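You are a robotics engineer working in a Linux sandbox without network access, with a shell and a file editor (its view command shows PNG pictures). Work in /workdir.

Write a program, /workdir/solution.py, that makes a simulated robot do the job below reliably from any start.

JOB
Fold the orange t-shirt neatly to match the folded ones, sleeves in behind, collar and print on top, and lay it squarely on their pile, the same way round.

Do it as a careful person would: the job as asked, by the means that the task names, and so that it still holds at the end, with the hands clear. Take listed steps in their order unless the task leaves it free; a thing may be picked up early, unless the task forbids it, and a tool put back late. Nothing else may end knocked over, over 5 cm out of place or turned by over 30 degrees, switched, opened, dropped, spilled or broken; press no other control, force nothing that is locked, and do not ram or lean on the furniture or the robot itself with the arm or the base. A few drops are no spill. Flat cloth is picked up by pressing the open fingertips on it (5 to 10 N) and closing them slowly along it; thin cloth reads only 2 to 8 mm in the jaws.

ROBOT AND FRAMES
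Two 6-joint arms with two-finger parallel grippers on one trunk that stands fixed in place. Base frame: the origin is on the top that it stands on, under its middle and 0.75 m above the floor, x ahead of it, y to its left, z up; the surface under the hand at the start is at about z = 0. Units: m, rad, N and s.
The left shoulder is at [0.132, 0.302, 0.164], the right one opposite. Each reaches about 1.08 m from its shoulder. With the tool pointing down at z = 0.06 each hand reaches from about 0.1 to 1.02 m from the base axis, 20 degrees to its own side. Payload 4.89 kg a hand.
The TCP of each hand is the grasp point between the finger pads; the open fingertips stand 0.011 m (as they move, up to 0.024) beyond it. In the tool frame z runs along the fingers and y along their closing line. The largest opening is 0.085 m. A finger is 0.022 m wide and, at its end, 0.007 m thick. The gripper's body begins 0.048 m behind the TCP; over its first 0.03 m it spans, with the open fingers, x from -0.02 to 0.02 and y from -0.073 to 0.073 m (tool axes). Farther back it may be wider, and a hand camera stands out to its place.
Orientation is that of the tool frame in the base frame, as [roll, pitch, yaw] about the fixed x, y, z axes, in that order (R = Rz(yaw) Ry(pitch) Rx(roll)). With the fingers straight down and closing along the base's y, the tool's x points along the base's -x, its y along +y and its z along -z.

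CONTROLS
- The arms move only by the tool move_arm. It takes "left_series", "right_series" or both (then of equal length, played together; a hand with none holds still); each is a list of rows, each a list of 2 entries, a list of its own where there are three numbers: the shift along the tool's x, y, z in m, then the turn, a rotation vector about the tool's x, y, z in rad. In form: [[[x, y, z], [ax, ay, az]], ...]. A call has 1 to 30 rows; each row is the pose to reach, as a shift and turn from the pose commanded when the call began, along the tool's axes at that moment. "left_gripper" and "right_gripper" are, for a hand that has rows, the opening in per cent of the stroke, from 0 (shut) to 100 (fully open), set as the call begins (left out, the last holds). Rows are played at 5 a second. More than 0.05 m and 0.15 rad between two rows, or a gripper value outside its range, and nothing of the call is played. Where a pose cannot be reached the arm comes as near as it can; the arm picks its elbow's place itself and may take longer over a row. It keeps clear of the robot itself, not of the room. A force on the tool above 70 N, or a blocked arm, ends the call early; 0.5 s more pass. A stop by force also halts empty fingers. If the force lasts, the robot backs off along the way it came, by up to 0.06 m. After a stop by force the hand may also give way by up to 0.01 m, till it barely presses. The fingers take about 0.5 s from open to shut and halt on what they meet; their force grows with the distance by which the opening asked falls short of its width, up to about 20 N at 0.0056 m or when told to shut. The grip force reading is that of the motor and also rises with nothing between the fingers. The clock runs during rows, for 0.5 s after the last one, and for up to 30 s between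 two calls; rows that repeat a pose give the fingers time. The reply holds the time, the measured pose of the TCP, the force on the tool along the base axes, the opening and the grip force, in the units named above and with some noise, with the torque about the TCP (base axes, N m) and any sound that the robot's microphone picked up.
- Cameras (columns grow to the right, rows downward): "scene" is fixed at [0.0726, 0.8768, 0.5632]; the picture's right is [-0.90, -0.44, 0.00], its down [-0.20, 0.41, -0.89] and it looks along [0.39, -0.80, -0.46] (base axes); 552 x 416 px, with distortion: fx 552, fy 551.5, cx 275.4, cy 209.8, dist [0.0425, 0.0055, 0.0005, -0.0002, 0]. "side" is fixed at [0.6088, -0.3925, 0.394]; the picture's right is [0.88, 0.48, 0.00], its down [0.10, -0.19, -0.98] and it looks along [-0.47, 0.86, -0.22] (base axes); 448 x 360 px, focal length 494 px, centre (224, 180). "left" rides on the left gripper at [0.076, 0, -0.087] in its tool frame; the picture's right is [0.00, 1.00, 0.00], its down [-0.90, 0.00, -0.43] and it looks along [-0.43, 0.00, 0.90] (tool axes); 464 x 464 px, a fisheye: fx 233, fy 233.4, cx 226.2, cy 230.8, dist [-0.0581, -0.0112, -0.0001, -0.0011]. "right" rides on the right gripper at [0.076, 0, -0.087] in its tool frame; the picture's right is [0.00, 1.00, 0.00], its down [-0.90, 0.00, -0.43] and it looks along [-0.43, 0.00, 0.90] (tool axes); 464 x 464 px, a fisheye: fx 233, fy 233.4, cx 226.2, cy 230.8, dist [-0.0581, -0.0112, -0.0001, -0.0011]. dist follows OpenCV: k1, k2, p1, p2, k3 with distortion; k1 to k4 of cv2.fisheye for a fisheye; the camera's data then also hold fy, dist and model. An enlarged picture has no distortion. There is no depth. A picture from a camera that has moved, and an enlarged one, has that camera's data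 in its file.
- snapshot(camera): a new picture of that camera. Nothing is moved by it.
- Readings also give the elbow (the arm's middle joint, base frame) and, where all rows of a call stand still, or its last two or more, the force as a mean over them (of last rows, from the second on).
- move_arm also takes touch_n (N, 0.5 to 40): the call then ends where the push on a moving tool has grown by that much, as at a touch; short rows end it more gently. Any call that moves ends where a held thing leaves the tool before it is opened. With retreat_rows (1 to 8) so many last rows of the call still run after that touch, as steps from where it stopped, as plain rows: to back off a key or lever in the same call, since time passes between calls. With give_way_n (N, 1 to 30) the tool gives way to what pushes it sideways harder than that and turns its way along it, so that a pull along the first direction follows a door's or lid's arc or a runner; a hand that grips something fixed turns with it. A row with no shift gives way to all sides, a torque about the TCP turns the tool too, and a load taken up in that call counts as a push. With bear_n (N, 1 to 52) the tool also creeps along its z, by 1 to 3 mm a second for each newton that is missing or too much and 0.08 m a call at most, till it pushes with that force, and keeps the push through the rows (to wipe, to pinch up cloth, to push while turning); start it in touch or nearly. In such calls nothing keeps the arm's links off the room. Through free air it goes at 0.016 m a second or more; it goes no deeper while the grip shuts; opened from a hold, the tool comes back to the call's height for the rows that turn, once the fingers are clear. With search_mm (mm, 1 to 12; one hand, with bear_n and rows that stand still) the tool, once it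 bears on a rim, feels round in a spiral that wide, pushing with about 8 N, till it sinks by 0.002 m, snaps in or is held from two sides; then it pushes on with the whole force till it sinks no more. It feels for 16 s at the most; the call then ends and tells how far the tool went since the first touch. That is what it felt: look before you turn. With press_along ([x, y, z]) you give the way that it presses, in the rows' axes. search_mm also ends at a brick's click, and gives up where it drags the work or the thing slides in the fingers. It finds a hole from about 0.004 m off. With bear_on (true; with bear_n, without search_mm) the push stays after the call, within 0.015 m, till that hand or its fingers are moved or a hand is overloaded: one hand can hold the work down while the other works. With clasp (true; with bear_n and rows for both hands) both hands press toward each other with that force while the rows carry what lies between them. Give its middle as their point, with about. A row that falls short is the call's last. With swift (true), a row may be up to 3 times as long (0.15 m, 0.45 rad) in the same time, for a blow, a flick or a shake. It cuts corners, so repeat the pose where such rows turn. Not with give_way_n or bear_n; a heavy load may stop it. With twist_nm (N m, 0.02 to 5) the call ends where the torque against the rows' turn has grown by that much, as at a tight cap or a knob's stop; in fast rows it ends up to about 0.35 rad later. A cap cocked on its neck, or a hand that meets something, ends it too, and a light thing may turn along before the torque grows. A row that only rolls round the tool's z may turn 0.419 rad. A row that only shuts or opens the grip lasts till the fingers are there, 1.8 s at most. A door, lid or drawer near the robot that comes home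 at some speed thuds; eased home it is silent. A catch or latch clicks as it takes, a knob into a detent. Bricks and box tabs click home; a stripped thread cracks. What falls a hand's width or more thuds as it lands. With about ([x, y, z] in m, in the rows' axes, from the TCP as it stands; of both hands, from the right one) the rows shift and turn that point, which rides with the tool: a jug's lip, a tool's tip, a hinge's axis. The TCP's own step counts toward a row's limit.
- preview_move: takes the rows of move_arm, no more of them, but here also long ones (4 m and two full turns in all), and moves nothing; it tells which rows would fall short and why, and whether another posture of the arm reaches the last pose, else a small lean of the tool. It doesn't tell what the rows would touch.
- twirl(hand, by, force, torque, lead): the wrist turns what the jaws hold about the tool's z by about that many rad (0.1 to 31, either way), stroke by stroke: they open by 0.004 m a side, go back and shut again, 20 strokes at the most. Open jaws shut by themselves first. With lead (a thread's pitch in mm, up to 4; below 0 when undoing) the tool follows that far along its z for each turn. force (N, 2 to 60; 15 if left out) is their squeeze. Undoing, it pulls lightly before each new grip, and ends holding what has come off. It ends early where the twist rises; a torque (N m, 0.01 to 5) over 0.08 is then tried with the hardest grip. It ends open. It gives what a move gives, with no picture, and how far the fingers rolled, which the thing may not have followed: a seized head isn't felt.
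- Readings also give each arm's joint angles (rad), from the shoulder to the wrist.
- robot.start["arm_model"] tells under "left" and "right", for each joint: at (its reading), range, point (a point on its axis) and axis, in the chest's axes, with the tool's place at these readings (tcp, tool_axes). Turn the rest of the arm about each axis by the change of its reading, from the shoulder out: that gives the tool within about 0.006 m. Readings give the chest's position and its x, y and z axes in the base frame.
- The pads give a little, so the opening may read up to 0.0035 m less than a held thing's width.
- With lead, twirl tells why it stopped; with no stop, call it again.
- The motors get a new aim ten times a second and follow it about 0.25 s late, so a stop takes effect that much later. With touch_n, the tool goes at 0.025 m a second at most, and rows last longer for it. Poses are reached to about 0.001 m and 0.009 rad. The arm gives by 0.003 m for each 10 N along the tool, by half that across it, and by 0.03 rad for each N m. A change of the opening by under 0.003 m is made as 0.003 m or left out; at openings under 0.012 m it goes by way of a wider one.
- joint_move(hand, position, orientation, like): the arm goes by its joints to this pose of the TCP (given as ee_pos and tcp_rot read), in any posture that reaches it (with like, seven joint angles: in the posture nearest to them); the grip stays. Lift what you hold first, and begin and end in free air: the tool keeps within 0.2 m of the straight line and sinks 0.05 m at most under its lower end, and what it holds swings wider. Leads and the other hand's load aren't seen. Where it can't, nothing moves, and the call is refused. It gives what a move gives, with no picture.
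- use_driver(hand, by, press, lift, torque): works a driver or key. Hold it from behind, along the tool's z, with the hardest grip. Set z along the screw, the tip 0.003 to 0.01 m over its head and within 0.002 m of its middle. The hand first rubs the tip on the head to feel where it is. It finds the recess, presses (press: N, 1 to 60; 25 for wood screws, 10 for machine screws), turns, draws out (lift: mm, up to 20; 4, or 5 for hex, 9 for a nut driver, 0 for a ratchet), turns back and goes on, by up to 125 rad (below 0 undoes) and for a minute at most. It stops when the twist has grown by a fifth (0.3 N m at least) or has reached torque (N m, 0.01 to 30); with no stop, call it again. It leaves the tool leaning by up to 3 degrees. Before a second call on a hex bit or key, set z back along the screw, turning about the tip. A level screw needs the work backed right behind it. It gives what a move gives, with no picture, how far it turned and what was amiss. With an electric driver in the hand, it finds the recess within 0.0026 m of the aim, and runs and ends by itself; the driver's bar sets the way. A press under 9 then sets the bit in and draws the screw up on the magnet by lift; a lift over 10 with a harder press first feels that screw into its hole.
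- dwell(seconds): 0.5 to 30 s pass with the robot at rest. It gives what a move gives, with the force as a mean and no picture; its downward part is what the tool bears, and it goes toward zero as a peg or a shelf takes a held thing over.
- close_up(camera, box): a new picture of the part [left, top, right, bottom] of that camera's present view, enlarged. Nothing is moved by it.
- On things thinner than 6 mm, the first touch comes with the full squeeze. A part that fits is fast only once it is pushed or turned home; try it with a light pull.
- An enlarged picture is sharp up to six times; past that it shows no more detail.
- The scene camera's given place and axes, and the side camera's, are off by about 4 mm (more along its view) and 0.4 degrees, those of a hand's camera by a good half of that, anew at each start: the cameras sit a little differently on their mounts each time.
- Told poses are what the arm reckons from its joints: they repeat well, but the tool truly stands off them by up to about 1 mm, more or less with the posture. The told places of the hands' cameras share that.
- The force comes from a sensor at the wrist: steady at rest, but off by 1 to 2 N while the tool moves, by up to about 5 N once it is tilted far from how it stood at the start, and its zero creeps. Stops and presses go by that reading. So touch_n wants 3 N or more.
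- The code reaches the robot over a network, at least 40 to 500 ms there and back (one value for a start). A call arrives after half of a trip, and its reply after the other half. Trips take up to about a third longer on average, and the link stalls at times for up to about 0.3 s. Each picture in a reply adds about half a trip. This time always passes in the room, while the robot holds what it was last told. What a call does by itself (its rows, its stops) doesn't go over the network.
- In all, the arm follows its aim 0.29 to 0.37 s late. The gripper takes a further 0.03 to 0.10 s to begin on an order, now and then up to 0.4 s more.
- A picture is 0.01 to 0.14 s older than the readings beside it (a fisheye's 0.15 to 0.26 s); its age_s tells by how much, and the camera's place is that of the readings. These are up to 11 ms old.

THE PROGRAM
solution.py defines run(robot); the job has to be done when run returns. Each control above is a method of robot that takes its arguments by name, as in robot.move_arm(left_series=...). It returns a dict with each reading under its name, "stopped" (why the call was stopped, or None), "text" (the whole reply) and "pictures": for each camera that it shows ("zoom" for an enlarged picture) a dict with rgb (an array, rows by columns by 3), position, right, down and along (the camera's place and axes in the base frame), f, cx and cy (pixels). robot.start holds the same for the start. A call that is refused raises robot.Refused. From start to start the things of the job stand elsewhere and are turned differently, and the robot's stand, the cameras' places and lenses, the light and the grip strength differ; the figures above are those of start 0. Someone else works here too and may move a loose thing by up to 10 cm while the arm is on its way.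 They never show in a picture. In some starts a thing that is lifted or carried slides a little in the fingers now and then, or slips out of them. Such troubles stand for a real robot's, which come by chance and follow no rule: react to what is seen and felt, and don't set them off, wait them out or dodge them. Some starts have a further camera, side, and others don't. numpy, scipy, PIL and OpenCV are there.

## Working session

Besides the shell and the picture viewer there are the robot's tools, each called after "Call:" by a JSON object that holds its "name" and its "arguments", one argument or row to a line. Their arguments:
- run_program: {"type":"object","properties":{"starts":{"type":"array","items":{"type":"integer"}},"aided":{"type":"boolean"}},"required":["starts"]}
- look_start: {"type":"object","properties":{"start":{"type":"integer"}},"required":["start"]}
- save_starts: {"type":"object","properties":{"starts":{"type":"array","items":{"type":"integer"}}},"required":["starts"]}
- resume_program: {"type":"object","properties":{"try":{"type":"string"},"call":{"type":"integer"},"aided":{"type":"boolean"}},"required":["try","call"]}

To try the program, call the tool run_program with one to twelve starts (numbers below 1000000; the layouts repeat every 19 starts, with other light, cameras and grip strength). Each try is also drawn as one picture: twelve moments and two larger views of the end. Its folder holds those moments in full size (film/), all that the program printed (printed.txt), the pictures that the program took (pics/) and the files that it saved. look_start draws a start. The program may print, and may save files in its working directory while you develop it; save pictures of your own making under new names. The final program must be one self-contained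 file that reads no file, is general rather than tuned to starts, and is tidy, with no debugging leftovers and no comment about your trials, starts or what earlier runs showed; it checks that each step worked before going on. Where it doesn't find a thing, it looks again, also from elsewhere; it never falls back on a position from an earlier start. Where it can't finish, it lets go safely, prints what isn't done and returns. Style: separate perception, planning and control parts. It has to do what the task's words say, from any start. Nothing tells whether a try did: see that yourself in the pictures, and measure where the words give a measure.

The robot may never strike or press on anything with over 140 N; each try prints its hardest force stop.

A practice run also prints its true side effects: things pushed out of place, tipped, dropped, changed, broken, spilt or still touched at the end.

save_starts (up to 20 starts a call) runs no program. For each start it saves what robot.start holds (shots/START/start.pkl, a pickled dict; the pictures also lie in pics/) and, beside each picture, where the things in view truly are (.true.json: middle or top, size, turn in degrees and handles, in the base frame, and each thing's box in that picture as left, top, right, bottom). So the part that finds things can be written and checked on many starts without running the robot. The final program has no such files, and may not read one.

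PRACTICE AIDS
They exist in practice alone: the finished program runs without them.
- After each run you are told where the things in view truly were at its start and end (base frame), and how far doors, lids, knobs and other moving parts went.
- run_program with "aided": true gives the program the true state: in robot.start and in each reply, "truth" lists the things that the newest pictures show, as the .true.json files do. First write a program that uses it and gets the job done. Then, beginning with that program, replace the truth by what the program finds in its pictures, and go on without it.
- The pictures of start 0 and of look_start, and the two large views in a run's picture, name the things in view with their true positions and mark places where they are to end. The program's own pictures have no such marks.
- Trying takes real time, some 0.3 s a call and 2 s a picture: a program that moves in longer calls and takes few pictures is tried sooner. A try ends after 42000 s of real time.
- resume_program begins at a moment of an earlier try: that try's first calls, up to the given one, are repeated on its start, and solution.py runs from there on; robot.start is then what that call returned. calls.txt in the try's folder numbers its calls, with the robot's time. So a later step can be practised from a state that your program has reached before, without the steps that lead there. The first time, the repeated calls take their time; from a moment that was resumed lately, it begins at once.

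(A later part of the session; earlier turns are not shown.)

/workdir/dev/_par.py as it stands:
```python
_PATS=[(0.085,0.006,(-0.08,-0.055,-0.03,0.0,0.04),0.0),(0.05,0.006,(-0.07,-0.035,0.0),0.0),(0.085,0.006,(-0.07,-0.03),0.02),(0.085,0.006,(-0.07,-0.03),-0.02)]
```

```bash
cd /workdir; cat src/3_control.py; sed -n 300,312p src/2_planning.py
```

```text
# ======================================================================================================
# Control
# ======================================================================================================

EMPTY, WELL_FILLED, PINCH_FORCE, TAUT_FORCE = 0.0005, 0.0013, 6.0, 3.0
LOOKING_OPENING = 0.05
SLIPPED, TOUCHED = "left the tool", "as much as was asked"


def part(paths, rows):
    return {hand: path[rows] for hand, path in paths.items()}


def raised(poses, by):
    return {hand: shifted_up(pose, by) for hand, pose in poses.items()}


class Arms:
    """Both arms and their grippers, moved through poses in the base frame."""

    def __init__(self, robot):
        self.robot, self.reading = robot, robot.start
        self.poses = {hand: self.measured(hand) for hand in HANDS}
        self.let_go_at = None

    def measured(self, hand):
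        axes = Rotation.from_euler("xyz", self.reading[f"{hand}_tcp_rot"]).as_matrix()
        lean = np.arccos(np.clip(-axes[2, 2], -1, 1)) * unit(heading(-axes[:, 2]))
        upright = FINGERS_DOWN @ tool_axes(np.array([0, 0, 0, 0, *lean])).T @ axes
        joints = self.reading[f"{hand}_joint angles"]
        roughly = SIDE[hand] * (joints[6] - joints[0])
        return np.array([*self.reading[f"{hand}_ee_pos"], roughly + wrap(heading(-upright[:, 0]) - roughly), *lean])

    def opening(self, hand):
        return self.reading[f"{hand}_opening"]

    def push(self, hand):
        return self.reading[f"{hand}_force"][2]

    def view(self, hand, level):
        picture = self.robot.snapshot(camera=hand)["pictures"][hand]
        return View(picture, [arm_balls(arm, self.poses[arm], self.opening(arm))[0] for arm in HANDS], level)

    def play(self, paths, opening, manner):
        """One call through as many of these rows as it takes. Returns how many were played."""
        series = {}
        for hand, rows in paths.items():
            axes = tool_axes(self.poses[hand])
            turns = Rotation.from_matrix(axes.T @ tool_axes(rows)).as_rotvec()
            series[hand] = np.stack([(rows[:, :3] - self.poses[hand][:3]) @ axes, turns], axis=1)
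        jumps = np.max([length(np.diff(rows[:, 1], axis=0)) for rows in series.values()], axis=0) > 0.149
        count = min(1 + np.argmax([*jumps, True]), 30)
        call = {f"{hand}_series": rows[:count].tolist() for hand, rows in series.items()}
        if opening is not None:
            call |= {f"{hand}_gripper": 100 * opening / STROKE for hand in paths}
        self.reading = self.robot.move_arm(**call, **manner)
        measured = {hand: self.measured(hand) for hand in paths}
        if self.reading["stopped"]:
            count = 1 + np.argmin(sum(length(paths[hand][:count] - measured[hand]) for hand in paths))
        for hand, rows in paths.items():
            pose, error = rows[count - 1].copy(), measured[hand] - rows[count - 1]
            if self.reading["stopped"] or "bear_n" in manner or length(error[:3]) > 0.004:
                pose[:3] = measured[hand][:3]
            if length(error[3:]) > 0.02:
                pose[3:] = measured[hand][3:]
            self.poses[hand] = pose
        if self.reading["stopped"] and not any(reason in self.reading["stopped"] for reason in (SLIPPED, TOUCHED)):
            raise Trouble("a hand was stopped on its way")
        return count

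    def follow(self, paths, opening=None, **manner):
        """Moves the hands through their knots. Returns None, or what is left of the paths after a stop."""
        hands, knots = list(paths), np.stack([np.atleast_2d(path) for path in paths.values()], axis=1)
        while len(knots):
            knots = subdivide([[self.poses[hand] for hand in hands], *knots])[1:]
            count = self.play(dict(zip(hands, knots.swapaxes(0, 1))), opening, manner)
            if self.reading["stopped"]:
                return dict(zip(hands, knots[min(count, len(knots) - 1):].swapaxes(0, 1)))
            knots, opening = knots[count:], None
        return None

    def hold(self, hands, opening=None, rows=1, **manner):
        self.follow({hand: [self.poses[hand]] * rows for hand in hands}, opening, **manner)

    def travel(self, goal, table, opening):
        """Takes the empty hands to these poses and lets them come to rest. Returns whether they got there."""
        for attempt in range(3):
            if attempt:
                self.follow(plan_retreat(self.poses, table))
            paths = plan_transit(self.poses, goal, table) or {hand: [pose] for hand, pose in self.poses.items()}
            self.follow({hand: [*path[1:], path[-1]] for hand, path in paths.items()}, opening)
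            if all(length(self.poses[hand][:3] - pose[:3]) < 0.02 for hand, pose in goal.items()):
                return True
        return False

    def pinch(self, poses, opening, force, by_feel):
        """Presses the open fingertips on flat cloth and closes them along it."""
        unloaded = {hand: self.push(hand) for hand in poses}
        heights = {hand: fingertip_reach(opening, length(pose[4:])) + 0.002 for hand, pose in poses.items()}
        self.follow({hand: [(*pose[:2], heights[hand] + above, *pose[3:]) for above in (0.012, 0.0)]
                     for hand, pose in poses.items()}, opening, **({"touch_n": force - 2} if by_feel else {}))
        light = [hand for hand in poses if self.push(hand) - unloaded[hand] < force / 2]
        if by_feel:
            self.hold(poses, rows=7, bear_n=force)
            self.hold(poses, 0.0, rows=4, bear_n=force)
            return
        if light:
            self.hold(light, bear_n=force)
        self.follow(raised({hand: self.poses[hand] for hand in poses}, 0.002), 0.0)

    def holding(self, hands):
        return [hand for hand in hands if EMPTY < self.opening(hand) < 0.03]

    def grasp(self, poses, opening, grip):
        """Takes the cloth at these poses, a heap as it stands and flat cloth by pinching."""
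        empty = poses
        for attempt, enough in enumerate((WELL_FILLED, WELL_FILLED, EMPTY)):
            if attempt:
                self.follow(raised(empty, 0.02), opening)
            if grip is Grip.CLUTCH and attempt < 2:
                self.follow(raised(empty, -0.035 * attempt))
                self.hold(empty, 0.0)
            else:
                self.pinch(empty, min(opening, 0.05), PINCH_FORCE + 2 * attempt, grip is Grip.FEEL)
            empty = {hand: pose for hand, pose in poses.items() if self.opening(hand) < enough}
            if not empty:
                return
        self.hold(poses, opening)
        self.follow(raised(poses, 0.09))
        raise Missed("the fingers came up empty")

    def convey(self, paths, all_hands=False):
        """Carries the cloth along these paths for as long as one hand has it, or all hands where that is asked.
        Returns whether every hand has kept it."""
        rest, kept = self.follow(paths), True
        while rest is not None:
            if all_hands or not self.holding(paths):
                return False
            rest, kept = self.follow(rest), False
        return kept and len(self.holding(paths)) == len(paths)

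    def stretch(self, paths, table):
        """Lifts the cloth and draws the hands apart till it is taut. Returns the rest of the paths for that width."""
        apart = length((paths["left"] - paths["right"])[:, :2])
        top, widest = np.argmax(paths["left"][:, 2]), np.argmax(apart > apart.max() - 1e-6)
        if self.convey(part(paths, slice(top + 1))) and widest > top:
            self.follow(part(paths, slice(top + 1, widest + 1)), touch_n=TAUT_FORCE)
        taut = length((self.poses["left"] - self.poses["right"])[:2])
        return narrowed(part(paths, slice(max(top, widest), None)), max(taut - 0.02, 0.16), table)

    def smooth(self, hand, path, narrow, wide):
        """Sets the fingers lightly on the cloth at every other pose, spreads them along it, and pats it there."""
        sinking = fingertip_reach(narrow, 0.0) - fingertip_reach(wide, 0.0)
        for above, spot in zip(path[1:-2:2], path[2:-2:2]):
            self.follow({hand: [above, *(shifted_up(spot, by) for by in (0.03, 0.012, 0.0, 0.0))]}, narrow)
            self.follow({hand: [*(shifted_up(spot, by) for by in (0.0, 0.0, 0.0, -sinking, -sinking)), above]}, wide)
        self.follow({hand: path[-1]})

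    def touch(self, move, carry):
        """Smooths or pushes the cloth without taking hold of it."""
        for hand, path in carry.paths.items():
            if move.grip is Grip.SMOOTH:
                self.smooth(hand, path, move.opening, move.release)
            else:
                self.follow({hand: path[1:]})

    def carry(self, move, carry, table):
        """Takes the cloth, carries it and lets it go. Returns whether it stayed in the fingers."""
        self.grasp(part(carry.paths, 1), move.opening, move.grip)
        paths = part(carry.paths, slice(2, None))
        if move.stretch:
            paths = self.stretch(paths, table)
        kept = self.convey(part(paths, slice(-2)), move.undo_on_slip)
        if move.undo_on_slip and not kept and self.holding(paths):
            hand, path = next(iter(carry.paths.items()))
            reached = np.argmin(length(path[1:-2, :3] - self.poses[hand][:3])) + 1
            paths = {hand: with_leaving(np.vstack([self.poses[hand], path[max(reached - 1, 1):0:-1] + (0, 0, 0.004, 0, 0, 0)]))
                     for hand, path in carry.paths.items()}
            self.convey(part(paths, slice(-2)))
        if self.holding(paths):
            self.release(part(paths, slice(-2, None)), move.release)
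        else:
            self.release({hand: lifted(self.poses[hand], CLEAR_HEIGHT) for hand in paths}, move.release)
        return kept

    def release(self, way_out, opening):
        self.let_go_at = np.mean([self.poses[hand][:2] for hand in way_out], axis=0)
        self.hold(way_out, opening)
        self.follow(way_out)

    def let_go(self):
        """Lowers whatever the hands hold onto the table, opens them and lifts them clear."""
        holding = self.holding(HANDS)
        if holding:
            with contextlib.suppress(Trouble):
                self.follow({hand: self.poses[hand] * (1, 1, 0, 1, 1, 1) + (0, 0, 0.07, 0, 0, 0) for hand in holding})
        with contextlib.suppress(Trouble):
            self.release({hand: lifted(pose, CLEAR_HEIGHT) for hand, pose in self.poses.items()}, LOOKING_OPENING)


# ======================================================================================================
# The job
# ======================================================================================================

LOOKOUTS = {"left": [(0.36, 0.36, 0.42, 0, 0, 0)], "right": [(0.3, 0.04, 0.42, 0, 0, 0)]}
LOOKOUT_BEHIND = {"right": [(0.22, -0.12, 0.45, 0, 0.09, 0), (0.1, -0.16, 0.46, 0, 0.26, 0)]}
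BERTHS = (0.0, 0.02, 0.04, 0.06)
NEAT, SQUARE_ENOUGH, TUCKABLE = 0.017, 0.028, 0.055


class Job:
    """The steps of the job. Each looks first, and the next look checks what it did."""

    def __init__(self, robot):
        self.arms = Arms(robot)
        self.table = self.room = self.lane = self.shirt = None
        self.just_shifted = False

    def look(self, places, level, tried=()):
        hand, poses = plan_view(places, self.arms.poses, self.table, tried)
        self.arms.travel(poses, self.table, LOOKING_OPENING)
        return self.arms.view(hand, level), poses[hand]

    def find(self, places, level, without=None):
        """The cloth nearest to these places. Where it is missing or partly hidden, it looks from elsewhere."""
        found, tried = [], []
        for _ in range(3):
            view, pose = self.look(places, level, tried)
            middle, tried = places.mean(0), tried + [pose]
            cloths = [cloth for cloth in find_cloths(view, self.table, without) if length(cloth.centre - middle) < 0.35]
            if not cloths:
                places = middle + 1.4 * (places - middle)
                continue
            found.append(min(cloths, key=lambda cloth: length(cloth.centre - middle)))
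            if found[-1].unseen < 0.02:
                break
            places = found[-1].surroundings(0.05)
        if not found:
            raise Trouble("the cloth is nowhere to be seen")
        return min(found, key=lambda cloth: cloth.unseen)

    def find_shirt(self, places, level=FLAT_LEVEL):
        self.shirt = self.find(places, level, self.room.pile)
        return self.shirt

    def find_pile(self):
        """Measures the pile anew, in case it has been shifted."""
        pile = self.room.pile
        for margin in (0.03, 0.1):
            seen = fit_packet(self.find(pile.corners(margin), PILE_LEVEL), pile.frame.angle)
            if seen is not None and length(seen.frame.origin - pile.frame.origin) < 0.15:
                self.room.pile = seen
                return

    def overview(self):
        views = []
        for lookouts in (LOOKOUTS, LOOKOUT_BEHIND):
            self.arms.follow({hand: knots + knots[-1:] for hand, knots in lookouts.items()}, STROKE)
            views += [self.arms.view(hand, 0.0) for hand in lookouts]
        return views

    def survey(self):
        """Finds the table, the pile, the shirt and what else lies about, and picks the lane."""
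        views = self.overview()
        self.table = find_table(views)
        glimpses = sorted((cloth for view in views for cloth in find_cloths(view, self.table)), key=lambda cloth: cloth.unseen)
        elsewhere = [place for place in 0.4 * unit(np.arange(8) * np.pi / 4) if self.table.inside(place) > 0]
        spots = [cloth.surroundings(0.02) for cloth in glimpses] + [around(place, 0.2) for place in elsewhere]
        pile, known = None, []
        for spot in spots:
            if (pile is None or self.shirt is None) and all(length(spot.mean(0) - cloth.centre) > 0.12 for cloth in known):
                with contextlib.suppress(Trouble):
                    known.append(self.find(spot, PILE_LEVEL))
                    packet = fit_packet(known[-1])
                    pile, self.shirt = pile or packet, self.shirt or (None if packet else known[-1])
        if pile is None or self.shirt is None:
            raise Trouble("the pile was not found" if pile is None else "the shirt was not found")
        self.room = Room(self.table, pile, distance_from(find_clutter(views, self.table, glimpses)))
        self.lane = plan_lane(self.room)

    def approach(self, moves):
        """Takes the hands above the first of these moves for which there is room. Returns it and its carry."""
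        move, carry = plan_carry(moves, self.arms.poses, self.table)
        if not self.arms.travel(part(carry.paths, 0) | carry.standby, self.table, move.opening):
            raise Missed("a hand could not get to its place")
        return move, carry

    def perform(self, *moves):
        """Makes one of these moves, unless a last look shows that the shirt has been shifted. Returns whether the
        cloth stayed in the fingers, and where they let go."""
        move, carry = self.approach(moves)
        hand, path = next(iter(carry.paths.items()))
        self.just_shifted = not self.just_shifted and has_moved(
            self.shirt, self.arms.view(hand, self.shirt.view.level), self.table, path[1, :2])
        if self.just_shifted:
            raise Missed("the shirt was shifted")
        return self.arms.carry(move, carry, self.table), self.arms.let_go_at

    def spread(self):
        """Works the shirt till it lies flat and face down in the lane. Returns its frame."""
        whole_lane = self.lane.to_base(grid((-0.02, 0.15, 0.32), (-0.23, 0.23)).tolist() + [(0.46, -0.15), (0.46, 0.15)])
        face_up, misses = False, 0
        for _ in range(8):
            frame, misfit = find_lie(self.shirt, self.lane)
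            just_turned, face_up = face_up, misfit < NEARLY_FLAT and is_face_up(self.shirt, frame)
            if misfit < FLAT and lie_apart(frame, self.lane) < 0.08 and not (face_up or just_turned):
                return frame
            moves = plan_spreading(self.shirt, frame if misfit < NEARLY_FLAT else None, self.lane, self.room)
            try:
                kept, place = self.perform(*moves[max(misses - 1, 0) % len(moves):])
                self.find_shirt(whole_lane if kept else around(place, 0.22))
                misses = 0
            except Missed:
                self.find_shirt(self.shirt.surroundings(0.08), self.shirt.view.level)
                misses += 1
        raise Trouble("the shirt could not be spread flat")

    def fold_sides(self, frame, folded):
        """Folds both sides and their sleeves onto the back, and whatever sticks out after that. Both folds go by
        the same middle line unless the shirt has shifted between them. Returns the shirt's frame."""
        misfit = 0.0
        for side in (1, -1, 1):
            for _ in range(3):
                edges = (overhangs if side in folded else side_edges)(self.shirt, frame, side)
                if not edges:
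                    break
                with contextlib.suppress(Missed):
                    self.perform(*(plan_side_fold(edges, self.shirt.inner, frame, side, self.room, berth) for berth in BERTHS))
                    folded = {*folded, side}
                seen, misfit = fit_shirt(self.find_shirt(self.shirt.surroundings(0.02)), frame, folded)
                if misfit < 0.03 and (len(folded) != 1 or lie_apart(seen, frame) > 0.025):
                    frame = seen
        if misfit > 0.03 or len(folded) < 2:
            raise Trouble("the sides could not be folded in")
        return frame

    def fold(self, frame):
        """Folds the sides in and then the upper half over the lower one. Returns the packet."""
        folded = set()
        for _ in range(3):
            frame, folded = self.fold_sides(frame, folded), {1, -1}
            places = self.shirt.surroundings(0.03)
            with contextlib.suppress(Missed):
                if self.perform(plan_half_fold(shoulder_edges(self.shirt, frame), frame))[0]:
                    places = frame.to_base(grid((-0.04, 0.26), (-0.12, 0.12)))
            packet = fit_packet(self.find_shirt(places, PACKET_LEVEL), frame.angle + np.pi)
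            if packet is not None:
                return packet
            frame, misfit = fit_shirt(self.shirt, frame, folded)
            if misfit > 0.04:
                break
        raise Trouble("the shirt could not be folded in half")

    def spread_and_fold(self):
        """Begins anew from the spreading where a fold has gone wrong."""
        for _ in range(2):
            with contextlib.suppress(Trouble):
                return self.fold(self.spread())
            self.arms.let_go()
            self.find_shirt(self.shirt.surroundings(0.05))
        return self.fold(self.spread())

    def find_stack(self, packet):
        """Looks at the pile together with the packet that lies on it."""
        self.shirt = self.find(np.vstack([self.room.pile.corners(0.04), packet.corners(0.04)]), STACKED_LEVEL)
        return self.shirt

    def stack(self, packet):
        """Draws the packet onto the pile, in as many stages as it takes."""
        self.find_pile()
        for _ in range(5):
            tow = plan_tow(packet, self.room)
            with contextlib.suppress(Missed):
                packet = towed(packet, tow, self.perform(tow)[1])
            if self.room.off_pile(packet.frame.origin) > 0.09:
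                packet = fit_packet(self.find_shirt(packet.corners(0.07), PACKET_LEVEL), packet.frame.angle)
            else:
                packet = by_its_collar(self.find_stack(packet), packet, self.room.pile)
            if packet is None:
                raise Trouble("the folded shirt came apart on its way to the pile")
            if length(packet.frame.origin - self.room.pile.frame.origin) < 0.035:
                return
        raise Trouble("the folded shirt could not be brought onto the pile")

    def square_up(self):
        """Smooths the packet and tucks in what hangs over the pile, as far as there is room for that."""
        pile = self.room.pile
        with contextlib.suppress(Trouble):
            self.arms.touch(*self.approach([plan_smoothing(pile)]))
        overhang, place, side = worst_overhang(self.find_stack(pile), pile)
        with contextlib.suppress(Trouble):
            for _ in range(3):
                if NEAT < overhang < TUCKABLE:
                    self.arms.touch(*self.approach([plan_tuck(place, side, pile)]))
                    overhang, place, side = worst_overhang(self.find_stack(pile), pile)
        if overhang > SQUARE_ENOUGH:
            raise Trouble("the shirt does not lie squarely on the pile")


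def run(robot):
    job = Job(robot)
    try:
        job.survey()
        job.stack(job.spread_and_fold())
        job.square_up()
    except (Trouble, robot.Refused) as trouble:
        job.arms.let_go()
        print(f"Not done: {trouble}.")
        for carry in carries_of(tracks, table, move.grip):
            turning = sum(abs(path[0, 3] - poses[hand][3]) for hand, path in carry.paths.items())
            carry.cost += move.reluctance * rank + 0.03 * turning + (np.inf if carry.gap < LEAST_GAP else 0.0)
            carries.append(carry)
        if min(carry.cost for carry in carries) < move.reluctance * (rank + 1) + 1:
            break
    return min(carries, key=lambda carry: carry.cost)


def plan_carry(moves, poses, table):
    """The first of these moves that has ample room, or else the least cramped one, and its carry."""
    choices = []
    for move in moves:
```

```bash
cd /workdir; cat src/1_perception.py
```

```text
# ======================================================================================================
# Perception
# ======================================================================================================

CELL, MAP_CORNER, MAP_CELLS = 0.002, np.array([-0.55, -0.6]), 700
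MAP = MAP_CORNER + CELL * np.dstack(np.meshgrid(np.arange(MAP_CELLS), np.arange(MAP_CELLS)))
FIELD_OF_VIEW = 1.03
FLAT, NEARLY_FLAT = 0.028, 0.05
POST_BALLS = np.concatenate([np.linspace((*first, radius), (*last, radius), count)
                             for (first, last, radius), count in zip(POST, (50, 1, 5, 1))])


def sample(image, points):
    """The values of a map at these places."""
    cells = (points - MAP_CORNER) / CELL
    return ndimage.map_coordinates(image, [cells[..., 1], cells[..., 0]], order=1, mode="nearest")


def morph(mask, operation, radius):
    kernel = cv2.getStructuringElement(cv2.MORPH_ELLIPSE, (2 * round(radius / CELL) + 1,) * 2)
    return cv2.morphologyEx(mask.astype(np.uint8), operation, kernel).astype(bool)


def distance_from(mask):
    """A map of the distance from a region, negative inside it."""
    outside, inside = (cv2.distanceTransform(part.astype(np.uint8), cv2.DIST_L2, 5) for part in (~mask, mask))
    return CELL * np.where(mask, 0.5 - inside, outside - 0.5)


def box_distance(local, size):
    excess = np.abs(local) - size / 2
    return length(np.maximum(excess, 0)) + np.minimum(excess.max(-1), 0)


def hidden(camera, points, balls, radii):
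    """Which points lie behind a ball as the camera sees them."""
    rays, offsets = points - camera[..., None, :], balls - camera[..., None, :]
    along = (rays / length(rays)[..., None]) @ np.swapaxes(offsets, -1, -2)
    tangent = (offsets ** 2).sum(-1) - radii ** 2
    return (along > np.sqrt(np.where(tangent > 0, tangent, np.inf))[..., None, :]).any(-1)


class View:
    """A hand camera's picture, redrawn from straight above as a map of a level plane."""

    def __init__(self, picture, arms, height):
        camera = np.asarray(picture["position"])
        self.camera, self.level = camera, height
        points = np.dstack([MAP, np.full(MAP.shape[:2], height)])
        axes = np.array([picture["right"], picture["down"], picture["along"]])
        x, y, z = np.moveaxis((points - camera) @ axes.T, -1, 0)
        radius = np.hypot(x, y) + 1e-9
        angle = np.arctan2(radius, z)
        scale = angle * np.polyval([*picture["dist"][::-1], 1.0], angle ** 2) / radius
        column, row = picture["cx"] + picture["f"] * scale * x, picture["cy"] + picture["fy"] * scale * y
        rgb = cv2.GaussianBlur(picture["rgb"].astype(np.float32), (0, 0), 0.7)
        self.rgb = cv2.remap(rgb, column.astype(np.float32), row.astype(np.float32), cv2.INTER_LINEAR)
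        self.redness = (self.rgb[..., 0] - self.rgb[..., 1]) / (self.rgb[..., 0] + self.rgb[..., 1] + 10)

        balls = np.concatenate([*arms, POST_BALLS[:, :3]])
        radii = 1.08 * np.concatenate([BALL_RADII, BALL_RADII, POST_BALLS[:, 3]])
        covered = hidden(camera, points[2::4, 2::4].reshape(-1, 3), balls, radii).reshape(MAP_CELLS // 4, -1)
        in_picture = (np.minimum(column, row) > 0) & (column < rgb.shape[1] - 1) & (row < rgb.shape[0] - 1)
        self.seen = (angle < FIELD_OF_VIEW) & in_picture & ~covered.repeat(4, 0).repeat(4, 1)

    def places(self, height, points=MAP):
        """Where the things at these points of the map lie if they are at this height."""
        return self.camera[:2] + (points - self.camera[:2]) * (self.camera[2] - height) / (self.camera[2] - self.level)


class Table:
    """The table's edges, each as (outward direction, distance from the origin, whether a sill adjoins it)."""

    def __init__(self, edges):
        self.edges = edges

    def inside(self, points, sill=0.0):
        depths = [edge + sill * has_sill - points @ outward for outward, edge, has_sill in self.edges]
        return np.min(depths + [np.ones(points.shape[:-1])], axis=0)

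    def window_gap(self, points):
        low, high = HANDLE_HEIGHTS
        off_handle = np.maximum(low - points[..., 2], points[..., 2] - high)
        setback = np.interp(off_handle, (0.0, 0.06), (HANDLE_SETBACK, WINDOW_SETBACK))
        gaps = [edge + setback - points[..., :2] @ outward for outward, edge, has_sill in self.edges if has_sill]
        return np.min(gaps + [np.ones(points.shape[:-1])], axis=0)


def table_direction(views):
    """The direction of the longest straight line on which the table's grey gives way to the floor's brown."""
    places, normals = [], []
    for view in views:
        floor = cv2.GaussianBlur(np.clip(view.redness, 0.05, 0.18), (0, 0), 2.5)
        slope = np.dstack(np.gradient(floor)[::-1])
        edge = (length(slope) > 0.012) & morph(view.seen, cv2.MORPH_ERODE, 0.012)
        places.append(MAP[edge])
        normals.append(heading(slope[edge]))
    places, normals = np.concatenate(places), np.concatenate(normals)

    def support(angle):
        offsets = places[np.abs(wrap(normals - angle)) < 0.2] @ unit(angle)
        return (np.histogram(offsets, np.arange(0.0, 1.0, 0.004))[0].astype(float) ** 2).sum()

    return max(np.radians(np.arange(0, 360, 0.5)), key=support)


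def find_edge(views, angle):
    """The nearest long, straight edge of the table in this direction, or None. The floor is redder than the
    table; the sill is brighter and less green, which tells its edge from that of a patch of sunlight."""
    distances, across = np.arange(0.06, 0.95, CELL), np.arange(-0.8, 0.8, 0.005)
    points = turned(np.dstack(np.meshgrid(distances, across)), angle)
    on_map = (np.abs(points - MAP.mean((0, 1))) < CELL * MAP_CELLS / 2).all(-1)
    floor, sill = False, False
    for view in views:
        red, green, blue = np.log(cv2.GaussianBlur(view.rgb, (0, 0), 1.5) + 6).transpose(2, 0, 1)
        values = np.array([sample(image, points) for image in (view.redness, green, green - (red + blue) / 2)])
        seen = on_map & (sample(view.seen.astype(np.float32), points) > 0.99)
        usable = np.roll(seen, -4, -1) & np.roll(seen & (values[0] < 0.09), 4, -1)
        steps = usable * (np.roll(values, -4, -1) - np.roll(values, 4, -1))
        redder, brighter, greener = ndimage.uniform_filter1d(steps, 16, axis=1)
        floor = floor | (usable & (redder > 0.07) & (brighter < 0))
        sill = sill | (usable & (brighter > 0.15) & (greener < -0.008))
    floor, sill = (ndimage.grey_opening(ndimage.grey_closing(votes, (9, 1)), (40, 1), mode="constant").sum(0)
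                   for votes in (floor, sill))
    support = np.maximum(floor, sill)
    if support.max() < 64:
        return None
    first = np.argmax(support >= 64)
    near = slice(max(first - 4, 0), first + 12)
    weight = np.maximum(support[near] - 0.5 * support[near].max(), 0)
    return unit(angle), np.average(distances[near], weights=weight), bool(sill[near].max() > floor[near].max())


def find_table(views):
    direction = table_direction(views)
    edges = [find_edge(views, direction + quarter * QUARTER) for quarter in range(4)]
    return Table([edge for edge in edges if edge is not None])


class Cloth:
    """One connected piece of orange cloth in a view, with the white print that shows on it."""

    def __init__(self, contour, pale, view):
        self.mask = cv2.fillPoly(np.zeros(pale.shape, np.uint8), [contour], 1).astype(bool)
        self.view = view
        self.outline = MAP_CORNER + CELL * contour[:, 0]
        self.centre = MAP[self.mask].mean(0)
        self.area = self.mask.sum() * CELL ** 2
        self.span = 2 * CELL * cv2.minEnclosingCircle(contour)[1]
        self.unseen = 1 - view.seen[morph(self.mask, cv2.MORPH_DILATE, 0.006) & ~self.mask].mean()
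        inner = morph(self.mask, cv2.MORPH_ERODE, 0.008)
        self.inner, self.white = MAP[inner], MAP[inner & pale & view.seen]

    def farthest(self, angle):
        return self.outline[np.argmax(self.outline @ unit(angle))]

    def surroundings(self, margin):
        return np.array([self.farthest(angle) + margin * unit(angle) for angle in np.arange(16) * np.pi / 8])


def redder_than_table(view, table):
    grey = view.redness[view.seen & (table.inside(view.places(0.0)) > 0) & (view.redness < 0.12)]
    return view.redness - (np.median(grey) if len(grey) else 0.0)


def cloth_colours(view, table):
    """Where the view shows orange cloth on the table or its sill, with its sheen and glare, and where the view is
    pale. Light bleaches the cloth, so bright places need less redness."""
    on_top, on_top_or_sill = (view.seen & (table.inside(view.places(0.0), sill) > 0.004) for sill in (0.0, 0.1))
    red, redness = view.rgb[..., 0], redder_than_table(view, table)
    pale = redness < np.interp(red, (228, 252), (0.19, 0.07))
    bright = np.percentile(np.append(red[on_top & (redness > 0.19)], 255), 80)
    sheen = redness > np.interp(red / bright, (0.85, 1.0), (0.19, 0.09))
    orange = (sheen | ~pale) & (on_top | (on_top_or_sill & (redness > 0.14)))
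    glare = ndimage.label((red > max(235, 0.96 * red.max())) & ~orange)[0]
    orange |= (glare > 0) & ~np.isin(glare, glare[distance_from(orange) > 0.06])
    return morph(morph(orange, cv2.MORPH_CLOSE, 0.008), cv2.MORPH_OPEN, 0.004), pale


def find_cloths(view, table, without=None):
    mask, pale = cloth_colours(view, table)
    if without is not None:
        for height in np.linspace(0.0, PILE_TOP, 3):
            mask &= box_distance(without.frame.to_local(view.places(height)), without.size) > 0.008
        mask = morph(mask, cv2.MORPH_OPEN, 0.006)
    contours = cv2.findContours(mask.astype(np.uint8), cv2.RETR_EXTERNAL, cv2.CHAIN_APPROX_NONE)[0]
    return [Cloth(contour, pale, view) for contour in contours if cv2.contourArea(contour) * CELL ** 2 > 0.012]


def find_clutter(views, table, cloths):
    """A map of the red and green things on the table other than the cloths."""
    clutter = np.zeros(MAP.shape[:2], bool)
    for view in views:
        red_or_green = np.abs(redder_than_table(view, table)) > 0.1
        clutter |= red_or_green & morph(view.seen, cv2.MORPH_ERODE, 0.02) & (table.inside(MAP) > 0.03)
    for cloth in cloths:
        clutter &= distance_from(cloth.mask) > 0.04
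    return clutter


def has_moved(cloth, view, table, place):
    """Whether the cloth's edge around a place is no longer where it was."""
    around = view.seen & cloth.view.seen & (length(MAP - place) < 0.07)
    changed = around & (cloth_colours(view, table)[0] != cloth.mask)
    return morph(changed, cv2.MORPH_OPEN, 0.012).any()


def fit_packet(cloth, expected=None):
    """The rectangle that a folded shirt makes, or None. Where no heading is expected, its collar is taken to
    be on the short side away from its print."""
    _, size, degrees = cv2.minAreaRect((1000 * cloth.outline).astype(np.float32))
    angles = np.radians(degrees) + QUARTER * np.arange(4)
    if len(cloth.white) * CELL ** 2 < 0.0015:
        return None
    if expected is None:
        angles, expected = angles[int(size[1] > size[0])::2], heading(cloth.centre - cloth.white.mean(0))
    guess = [*cloth.centre, angles[np.argmax(np.cos(angles - expected))], *PACKET_SIZE]
    fit = optimize.least_squares(lambda box: box_distance(Frame(box[:2], box[2]).to_local(cloth.outline), box[3:]),
                                 guess, loss="soft_l1", f_scale=0.002)
    if np.median(np.abs(fit.fun)) > 0.004 or np.abs(fit.x[3:] - PACKET_SIZE).max() > 0.04:
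        return None
    return Packet(Frame(fit.x[:2], wrap(fit.x[2])), fit.x[3:])


def find_cuff(heap):
    """The middle of a heap, and the direction in which a cuff sticks out of its bulk."""
    bulk = morph(heap.mask, cv2.MORPH_OPEN, 0.056)
    if not bulk.any():
        return heap.centre, 0.0
    middle, beyond = MAP[bulk].mean(0), np.maximum(distance_from(bulk)[heap.mask], 0)
    directions = heading(MAP[heap.mask] - middle)
    angles = np.radians(np.arange(0, 360, 2))
    weights = [beyond @ np.exp(-(wrap(directions - angle) / 0.35) ** 2) for angle in angles]
    return middle, angles[np.argmax(weights)]


def shirt_outline(folded):
    """Points on the outline of the shirt without its sleeves, with the given sides (+1, -1) folded in. While one
    side lies open, that one tells where the middle is, and the fold is left out."""
    points = []
    for side in (1, -1):
        lines = [((0.0, 0.0), (0.0, HEM_HALF)), BODY_SIDE, SHOULDER_LINE]
        if side in folded:
            lines = [((0.0, 0.0), (0.0, FOLD_LINE - 0.015)), (SHOULDER_LINE[0], (0.425, 0.07))]
            lines += [((0.0, FOLD_LINE), (0.4, FOLD_LINE))] * (-side in folded)
        points += [np.linspace(a, b, round(length(np.subtract(b, a)) / 0.012)) * (1, side) for a, b in lines]
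    return np.concatenate(points)


def fit_shirt(cloth, guess=None, folded=()):
    """The frame of the spread shirt, from its hem toward its collar, and how far the outline is off at worst."""
    distance, outline = distance_from(cloth.mask), shirt_outline(folded)
    angles = np.radians(np.arange(0, 360, 20)) if guess is None else [guess.angle]
    starts = [[*(cloth.centre - 0.225 * unit(angle)), angle] for angle in angles]
    starts += [] if guess is None else [[*guess.origin, guess.angle]]
    fits = [optimize.least_squares(lambda pose: sample(distance, Frame(pose[:2], pose[2]).to_base(outline)), start,
                                   loss="soft_l1", f_scale=0.004, x_scale=(1, 1, 5), diff_step=1e-4) for start in starts]
    best = min(fits, key=lambda fit: fit.cost)
    return Frame(best.x[:2], wrap(best.x[2])), np.percentile(np.abs(best.fun), 96)


def find_lie(cloth, expected):
    """The frame of a shirt that may lie any way round, and its misfit. A rumpled shirt looks much the same from
    both ends, so the expected frame stands unless another fits well."""
    near, anywhere = fit_shirt(cloth, expected), fit_shirt(cloth)
    return anywhere if near[1] > NEARLY_FLAT or anywhere[1] < min(FLAT, near[1] - 0.002) else near


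def lie_apart(frame, other):
    """How far hem or collar of a spread shirt would have to go from one frame to the other."""
    ends = ((0.0, 0.0), (BODY_LENGTH, 0.0))
    return length(frame.to_base(ends) - other.to_base(ends)).max()


def is_face_up(cloth, frame):
    on_chest = box_distance(frame.to_local(cloth.white) - PRINT_MIDDLE, PRINT_SIZE) < 0
    return on_chest.sum() * CELL ** 2 > 0.0032


def hem_corners(cloth, frame):
    """The left and the right end of the spread shirt's hem."""
    return np.array([cloth.farthest(frame.angle + np.pi - side * QUARTER / 2) for side in (1, -1)])


def find_hem(cloth):
    """The two ends of a straight edge that is as long as the hem and square to its sides, or None.
    Seen from that edge into the cloth, the left end comes first."""
    if cloth.area < 0.068:
        return None
    run = np.concatenate([[0], np.cumsum(length(np.diff(cloth.outline, axis=0)))])
    outline = np.stack([np.interp(np.arange(0, run[-1], 0.004), run, axis) for axis in cloth.outline.T], axis=-1)
    if cv2.contourArea(outline.astype(np.float32), oriented=True) < 0:
        outline = outline[::-1]
    turn = wrap(heading(np.roll(outline, -12, 0) - outline) - heading(outline - np.roll(outline, 12, 0)))
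    corners = np.flatnonzero((turn == ndimage.maximum_filter1d(turn, 25, mode="wrap")) & (turn > 0.85))
    best, least = None, 0.075
    for first, last in zip(corners, np.roll(corners, -1)):
        chord = outline[last] - outline[first]
        frame = Frame(outline[first] + chord / 2, heading(chord) + QUARTER)
        local, count = frame.to_local(np.roll(outline, -first, 0)), (last - first) % len(outline)
        sides = local.take([-15, -30, count + 15, count + 30], axis=0, mode="wrap")
        square = np.array([(0.06, 1), (0.12, 1), (0.06, -1), (0.12, -1)]) * (1, length(chord) / 2)
        misfit = 0.6 * abs(length(chord) - 2 * HEM_HALF) + np.abs(local[:count + 1, 0]).max() + length(sides - square).mean()
        if misfit < least:
            best, least = outline[[first, last]], misfit
    return best


def side_edges(cloth, frame, side):
    """The hem's corner and the sleeve's end on one side of the spread shirt, in its frame."""
    outline = frame.to_local(cloth.outline)
    corner = outline[np.argmax(outline @ (-1, side))] + (0.012, 0.0)
    sleeve = outline[np.abs(outline[:, 0] - SLEEVE_MIDDLE) < 0.025]
    return [corner, sleeve[np.argmax(side * sleeve[:, 1])]]


def overhangs(cloth, frame, side):
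    """Where cloth sticks out beyond the fold line of one side: at most one place on each half, in its frame."""
    outline = frame.to_local(cloth.outline)
    beyond = outline[(side * outline[:, 1] > FOLD_LINE + 0.018) & (outline[:, 0] < 0.38)]
    if not len(beyond):
        return []
    farthest = beyond[np.argmax(side * beyond[:, 1])]
    others = beyond[np.abs(beyond[:, 0] - farthest[0]) > 0.2]
    return [farthest] + ([others[np.argmax(side * others[:, 1])]] if len(others) else [])


def shoulder_edges(cloth, frame):
    """The upper edge of the narrow-folded shirt on both sides of its collar, in its frame."""
    outline = frame.to_local(cloth.outline)
    return [(outline[np.abs(outline[:, 1] - across) < 0.004, 0].max(initial=0.38), across)
            for across in (SHOULDER_PINCH, -SHOULDER_PINCH)]


def tail_offset(view, table, pile):
    """How far the end of a packet that is being drawn over the pile's collar lies to the left of the pile's middle
    line. It goes by the side nearer to the camera, unless that is hidden, and is zero where neither side shows."""
    cloths = find_cloths(view, table)
    if not cloths:
        return 0.0
    outline = pile.frame.to_local(min(cloths, key=lambda cloth: length(cloth.centre - pile.frame.origin)).outline)
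    tail = outline[(outline[:, 0] > max(outline[:, 0].max() - 0.06, pile.size[0] / 2 + 0.03))]
    near = np.sign(pile.frame.to_local(view.camera[:2])[1])
    for side in (near, -near) if len(tail) > 40 else ():
        edge = tail[side * tail[:, 1] > (side * tail[:, 1]).max() - 0.012]
        if sample(view.seen.astype(np.float32), pile.frame.to_base(edge + (0.0, 0.008 * side))).mean() > 0.7:
            return np.median(edge[:, 1]) - side * (PACKET_SIZE[1] / 2 - 0.002)
    return 0.0


def by_its_collar(stack, packet, pile):
    """The packet, shifted lengthwise to where its collar shows, as the rest of it doesn't stand out from the pile.
    Where it hangs down from the pile, that takes up some of its length."""
    collar = stack.farthest(packet.frame.angle)
    hanging = np.interp(box_distance(pile.frame.to_local(collar), pile.size), (0.035, 0.08), (0.0, 1.0))
    end = packet.frame.to_local(stack.view.places(STACKED_LEVEL - hanging * PILE_TOP, collar))[0] - COLLAR_TIPS
    middle = packet.frame.to_base((end + 0.8 * hanging * PILE_TOP - packet.size[0] / 2, 0.0))
    return Packet(Frame(middle, packet.frame.angle), packet.size)


def worst_overhang(stack, pile):
    """How far cloth hangs over the pile at most, where, and which of its sides, counted from the collar."""
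    sides = unit(QUARTER * np.arange(4))
    edges = np.abs(sides) @ pile.size / 2 + (COLLAR_TIPS, 0, 0, 0)
    beyond = np.min([pile.frame.to_local(stack.view.places(height, stack.outline)) @ sides.T - edges
                     for height in (0.0, STACKED_LEVEL)], axis=0)
    point, side = np.unravel_index(np.argmax(beyond), beyond.shape)
    return beyond[point, side], stack.outline[point], side
```

```bash
cd /workdir; cat dev/wrap.py; cat dev/ed.py; cat tools/exp.sh; cat dev/x72.py; cat dev/x73.py
```

```text
# ---- development wrapper ----
import os as _os, sys as _sys, time as _time, pickle as _pickle, traceback as _tb, functools as _ft
_log=None; _n=[0]; _truth=[None]; _marks=[]; _imgs=[]; _job=[None]; _t=[0.0]
def _p(*a): print(*a,file=_log,flush=True)
def _r(x,n=3): return np.round(np.asarray(x,float),n).tolist()
class _Proxy:
    def __init__(s,r): s._r=r; s.start=r.start; s.Refused=r.Refused
    def __getattr__(s,name):
        f=getattr(s._r,name)
        def g(**k):
            t=_time.time(); _n[0]+=1
            try: r=f(**k)
            except Exception as e: _p('#%d REFUSED'%_n[0],name,e); raise
            if r.get('truth') is not None: _truth[0]=r['truth']
            if 't' in r: _t[0]=r['t']
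            if name=='move_arm':
                hs=[h for h in HANDS if h+'_series' in k]
                extra=[l[:260] for l in r['text'].split('\n') if not l.startswith(('t:','left_','right_','chest')) and 'joints allow' not in l and not l.startswith(('stops so far','hardest press')) and l!=r['stopped']]
                _p('  #%d t=%.1f (%.0fs) n=%d'%(_n[0],r['t'],_time.time()-t,len(k[hs[0]+'_series'])),*['%s=%s'%(a,v if isinstance(v,bool) else round(v,1)) for a,v in k.items() if 'series' not in a and a!='right_gripper' or a=='right_gripper' and len(hs)==1],
                   *['%s %s o=%.4f F=%s'%(h[0],_r(r[h+'_ee_pos']),r[h+'_opening'],r[h+'_force']) for h in hs],'STOP '+r['stopped'][:110] if r['stopped'] else '',*['NOTE '+e for e in extra if e.strip()])
            return r
        return g
def _tr():
    for t in _truth[0] or []:
        if t['name']=='orange t-shirt': _p('TRUTH c',t['centre'],'own',t.get('own_corners'),'neck',t.get('neck'),'open',t.get('lies_open'),'top',t.get('top_z'))
        elif 'folded' in t['name']: _p('PILE',{k:v for k,v in t.items() if k in('centre','top_z','turn','neck','corners')})
def _px(p): return tuple(int(round(v)) for v in (np.asarray(p)-MAP_CORNER)/CELL)
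def _save():
    if not _imgs: return
    im,c,label,k=_imgs[-1]; im=im.transpose(1,0,2)[::-1,::-1]; x,y=_px(c); R,C=MAP_CELLS-1-x,MAP_CELLS-1-y; r=160
    im=np.pad(im,((r,r),(r,r),(0,0)))[R:R+2*r,C:C+2*r].copy(); cv2.putText(im,'%s #%d'%(label,k),(3,14),0,0.5,(0,255,255),1)
    cv2.imwrite('v%02d.png'%len(_imgs),im)
def _mark(P,col,rad=1):
    if _imgs:
        for p in np.atleast_2d(P): cv2.circle(_imgs[-1][0],_px(p),rad,col,-1)
        _save()
def _wrap(owner,name,after=None,before=None):
    f=getattr(owner,name) if not isinstance(owner,dict) else owner[name]
    @_ft.wraps(f)
    def g(*a,**k):
        if before: before(*a,**k)
        t=_time.process_time()
        try: r=f(*a,**k)
        except Trouble as e: _p('TROUBLE in',name,':',e); raise
        if after: after(r,_time.process_time()-t,*a,**k)
        return r
    if isinstance(owner,dict): owner[name]=g
    else: setattr(owner,name,g)
_G=globals(); _views={}
def _after_cloths(r,dt,view,*a,**k):
    for c in r: _views[id(c)]=view
    while len(_views)>5: _views.pop(next(iter(_views)))
def _after_find(c,dt,*a,**k):
    v=_views[id(c)]; im=v.rgb[:,:,::-1].astype(np.uint8).copy(); im[~v.seen]=im[~v.seen]//2+np.uint8([60,0,0])
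    for p in c.outline[::3]: im[_px(p)[::-1]]=(0,255,0)
    _imgs.append((im,c.centre,_os.getcwd().split('start')[-1],_n[0])); _save()
    _p('FOUND v%02d #%d c=%s area=%.3f span=%.3f unseen=%.2f white=%d'%(len(_imgs),_n[0],_r(c.centre),c.area,c.span,c.unseen,len(c.white))); _tr()
    j=_job[0]
    if j.room is not None: _pickle.dump((j.table.edges,j.room.pile.frame.origin,j.room.pile.frame.angle,j.room.pile.size,np.minimum(j.room.clutter,9).astype(np.float16),j.lane.origin,j.lane.angle),open('room.pkl','wb'))
def _after_fit(r,dt,cloth,guess=None,folded=()):
    _p('FIT',folded,_r(r[0].origin),round(np.degrees(r[0].angle),1),'misfit %.3f'%r[1])
    if r[1]<0.05: _mark(r[0].to_base(shirt_outline(folded)),(255,255,0),0)
def _after_packet(r,dt,*a,**k):
    _p('PACKET',r and (_r(r.frame.origin),round(float(np.degrees(r.frame.angle)),1),_r(r.size)))
    if r: _mark(r.corners(),(255,255,0),2)
def _after_carry(r,dt,*a):
    move,c=r; _p('STEP',getattr(move,'name','?'),'after #%d t=%.0f'%(_n[0],_t[0]))
    _p('CARRY cost %.1f gap %.3f cpu %.1f'%(c.cost,c.gap,dt),*['%s %s yaw %.0f lean %s'%(h[0],_r(p[1,:2]),np.degrees(p[1,3]),_r(p[1,4:],2)) for h,p in c.paths.items()])
    for h,p in c.paths.items(): _mark(p[1,:2],(255,0,255) if h=='left' else (255,0,0),3)
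_wrap(_G,'find_cloths',_after_cloths); _wrap(Job,'find',_after_find); _wrap(_G,'fit_shirt',_after_fit); _wrap(_G,'fit_packet',_after_packet); _wrap(_G,'plan_carry',_after_carry)
_wrap(_G,'find_table',lambda r,dt,*a:_p('TABLE',['%.0f:%.3f%s'%(np.degrees(heading(n)),d,'w'*w) for n,d,w in r.edges]))
_wrap(_G,'plan_lane',lambda r,dt,*a:_p('LANE',_r(r.origin),round(np.degrees(r.angle))))
_wrap(_G,'plan_view',lambda r,dt,*a:_p('  view',r[0],_r(r[1][r[0]],2),'cpu %.1f'%dt))
_wrap(_G,'plan_transit',lambda r,dt,*a:dt>0.3 and _p('  transit cpu %.1f'%dt))
_wrap(_G,'has_moved',lambda r,dt,*a:r and _p('MOVED?'))
for _name in ('plan_draw_out','plan_corner_lift','plan_hem_lift','plan_side_fold','plan_half_fold','plan_tow','plan_smoothing','plan_tuck'):
    _wrap(_G,_name,after=(lambda nm:lambda r,*a,**k:setattr(r,'name',nm))(_name))
_wrap(_G,'worst_overhang',lambda r,dt,c,pile:_p('OVER %.3f side %d at'%(r[0],r[2]),_r(pile.frame.to_local(r[1]))))
_wrap(_G,'by_its_collar',lambda r,dt,*a:_p('ONPILE',_r(_job[0].room.pile.frame.to_local(r.frame.origin))))
_wrap(_G,'plan_retreat',lambda *a:_p('RETREAT'))
for _name in('grasp','travel','convey'): _wrap(Arms,_name)
_init=Job.__init__
def _newinit(s,r): _init(s,r); _job[0]=s
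Job.__init__=_newinit
def _restore(job,path):
    e,o,a,sz,cl,lo,la=_pickle.load(open(path,'rb')); job.table=Table(e); job.room=Room(job.table,Packet(Frame(o,a),sz),cl.astype(np.float32)); job.lane=Frame(lo,la)
_run=run
def run(robot):
    global _log
    _log=open('log.txt','w'); t=_time.time(); _p(_time.ctime())
    try: (_G.get('_resume') or _run)(_Proxy(robot))
    except Exception: _p(_tb.format_exc()); print('CRASH')
    _p('CALLS',_n[0]); print('%.0f s real, t=%.0f'%(_time.time()-t,_t[0]))
H,V,P,C='/workdir/src/0_head.py','/workdir/src/1_perception.py','/workdir/src/2_planning.py','/workdir/src/3_control.py'
def sub(f,a,b):
    s=open(f).read(); assert s.count(a)==1,(a,s.count(a)); open(f,'w').write(s.replace(a,b))
def block(f,first,until,new):
    s=open(f).read(); assert s.count(first)==1,(first,s.count(first)); i=s.index(first); j=s.index(until,i+1) if until else len(s); open(f,'w').write(s[:i]+new+s[j:])
# exp.sh "python assignments" files... : dev build with parameters
echo "$1" > /workdir/dev/_par.py; shift; cd /workdir; ./build.sh dev "$* dev/_par.py" >/dev/null
import re as _re
def _source():
    s=_os.getcwd().split('start')[-1]; return '/workdir/runs/%s_start%s'%('036' if int(s)>322 else '027',s)
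def _last_packet():
    L=open(_source()+'/log.txt').read().rsplit('STEP plan_tow',1)[0]; K=[eval(m) for m in _re.findall(r'PACKET (\(.*\))',L)]
    k=K[-1] if 'STEP plan_tow' in L else K[-2]
    return Packet(Frame(np.array(k[0]),np.radians(k[1])),np.array(k[2]))
def _watch(arms,h,tag):
    r=arms.robot.snapshot(camera=h); P=_job[0].room.pile.frame; t=[t for t in r['truth'] if t['name']=='orange t-shirt']
    s='WATCH #%d %s hand %s z %.3f yaw %.0f'%(_n[0],tag,_r(P.to_local(arms.poses[h][:2])),arms.poses[h][2],np.degrees(wrap(2*(arms.poses[h][3]-P.angle-QUARTER)))/2)
    if t:
        t=t[0]; own=np.array(t['own_corners']); s+=' c %s hem %s %s neck %s z %.3f'%(_r(P.to_local(np.array(t['centre'][:2]))),_r(P.to_local(own[0,:2])),_r(P.to_local(own[1,:2])),_r(P.to_local(np.array(t['neck'][:2]))),t['neck'][2])
    _p(s)
_convey=Arms.convey
def _watched(self,paths,all_hands=False):
    h,p=next(iter(paths.items())); rest=np.concatenate([np.cumsum(length(np.diff(p[::-1,:2],axis=0)))[::-1],[0]]); i=0
    for stop in (0.45,0.36,0.29,0.23,0.17,0.11,0.06,0.001):
        k=np.argmax(rest<stop)+1
        if k>i: self.follow({h:[*p[i:k],p[k-1]]}); i=k; _watch(self,h,'rest %.3f'%rest[k-1])
    return True
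def _resume(robot):
    job=Job(robot); _restore(job,_source()+'/room.pkl'); Arms.convey=_watched
    move,carry=job.approach([plan_tow(_last_packet(),job.room)]); _watch(job.arms,next(iter(carry.paths)),'before')
    job.arms.carry(move,carry,job.table); worst_overhang(job.find_stack(job.room.pile),job.room.pile)
def _resume(robot):
    job=Job(robot); _restore(job,_source()+'/room.pkl'); a=job.arms; P=job.room.pile; h=a.holding(HANDS)[0]; p=a.poses[h].copy()
    x0,y0=P.frame.to_local(p[:2]); x1=0.025-P.size[0]/2; yaw0=p[3]+wrap(2*(P.frame.angle+QUARTER-p[3]))/2; off=CLOSED_TIPS*p[4:]
    def pose(x):
        r=x-x1; y=np.interp(r,(0,0.04,x0-x1-0.03,x0-x1),(0,_Y,_Y,y0)); z=np.interp(r,(0,0.04,0.15),(0.085,0.105,0.14))
        return np.array([*(P.frame.to_base((x,y))+off),z,np.interp(r,(0,0.04,x0-x1-0.03,x0-x1),(yaw0+np.radians(_END),yaw0+np.radians(_YAW),yaw0+np.radians(_YAW),p[3])),*p[4:]])
    xs=np.array([x0-0.03,x1+0.09,x1+0.065,x1+0.04,x1+0.02,x1])
    for seg in (xs[:2],xs[2:4],xs[4:]):
        a.follow({h:[*map(pose,seg),pose(seg[-1])]}); _watch(a,h,'rest %.3f'%(seg[-1]-x1))
    a.release({h:with_leaving(np.array([pose(xs[-2]),pose(x1)]))[-2:]},0.05); worst_overhang(job.find_stack(P),P); _watch(a,h,'after')
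```

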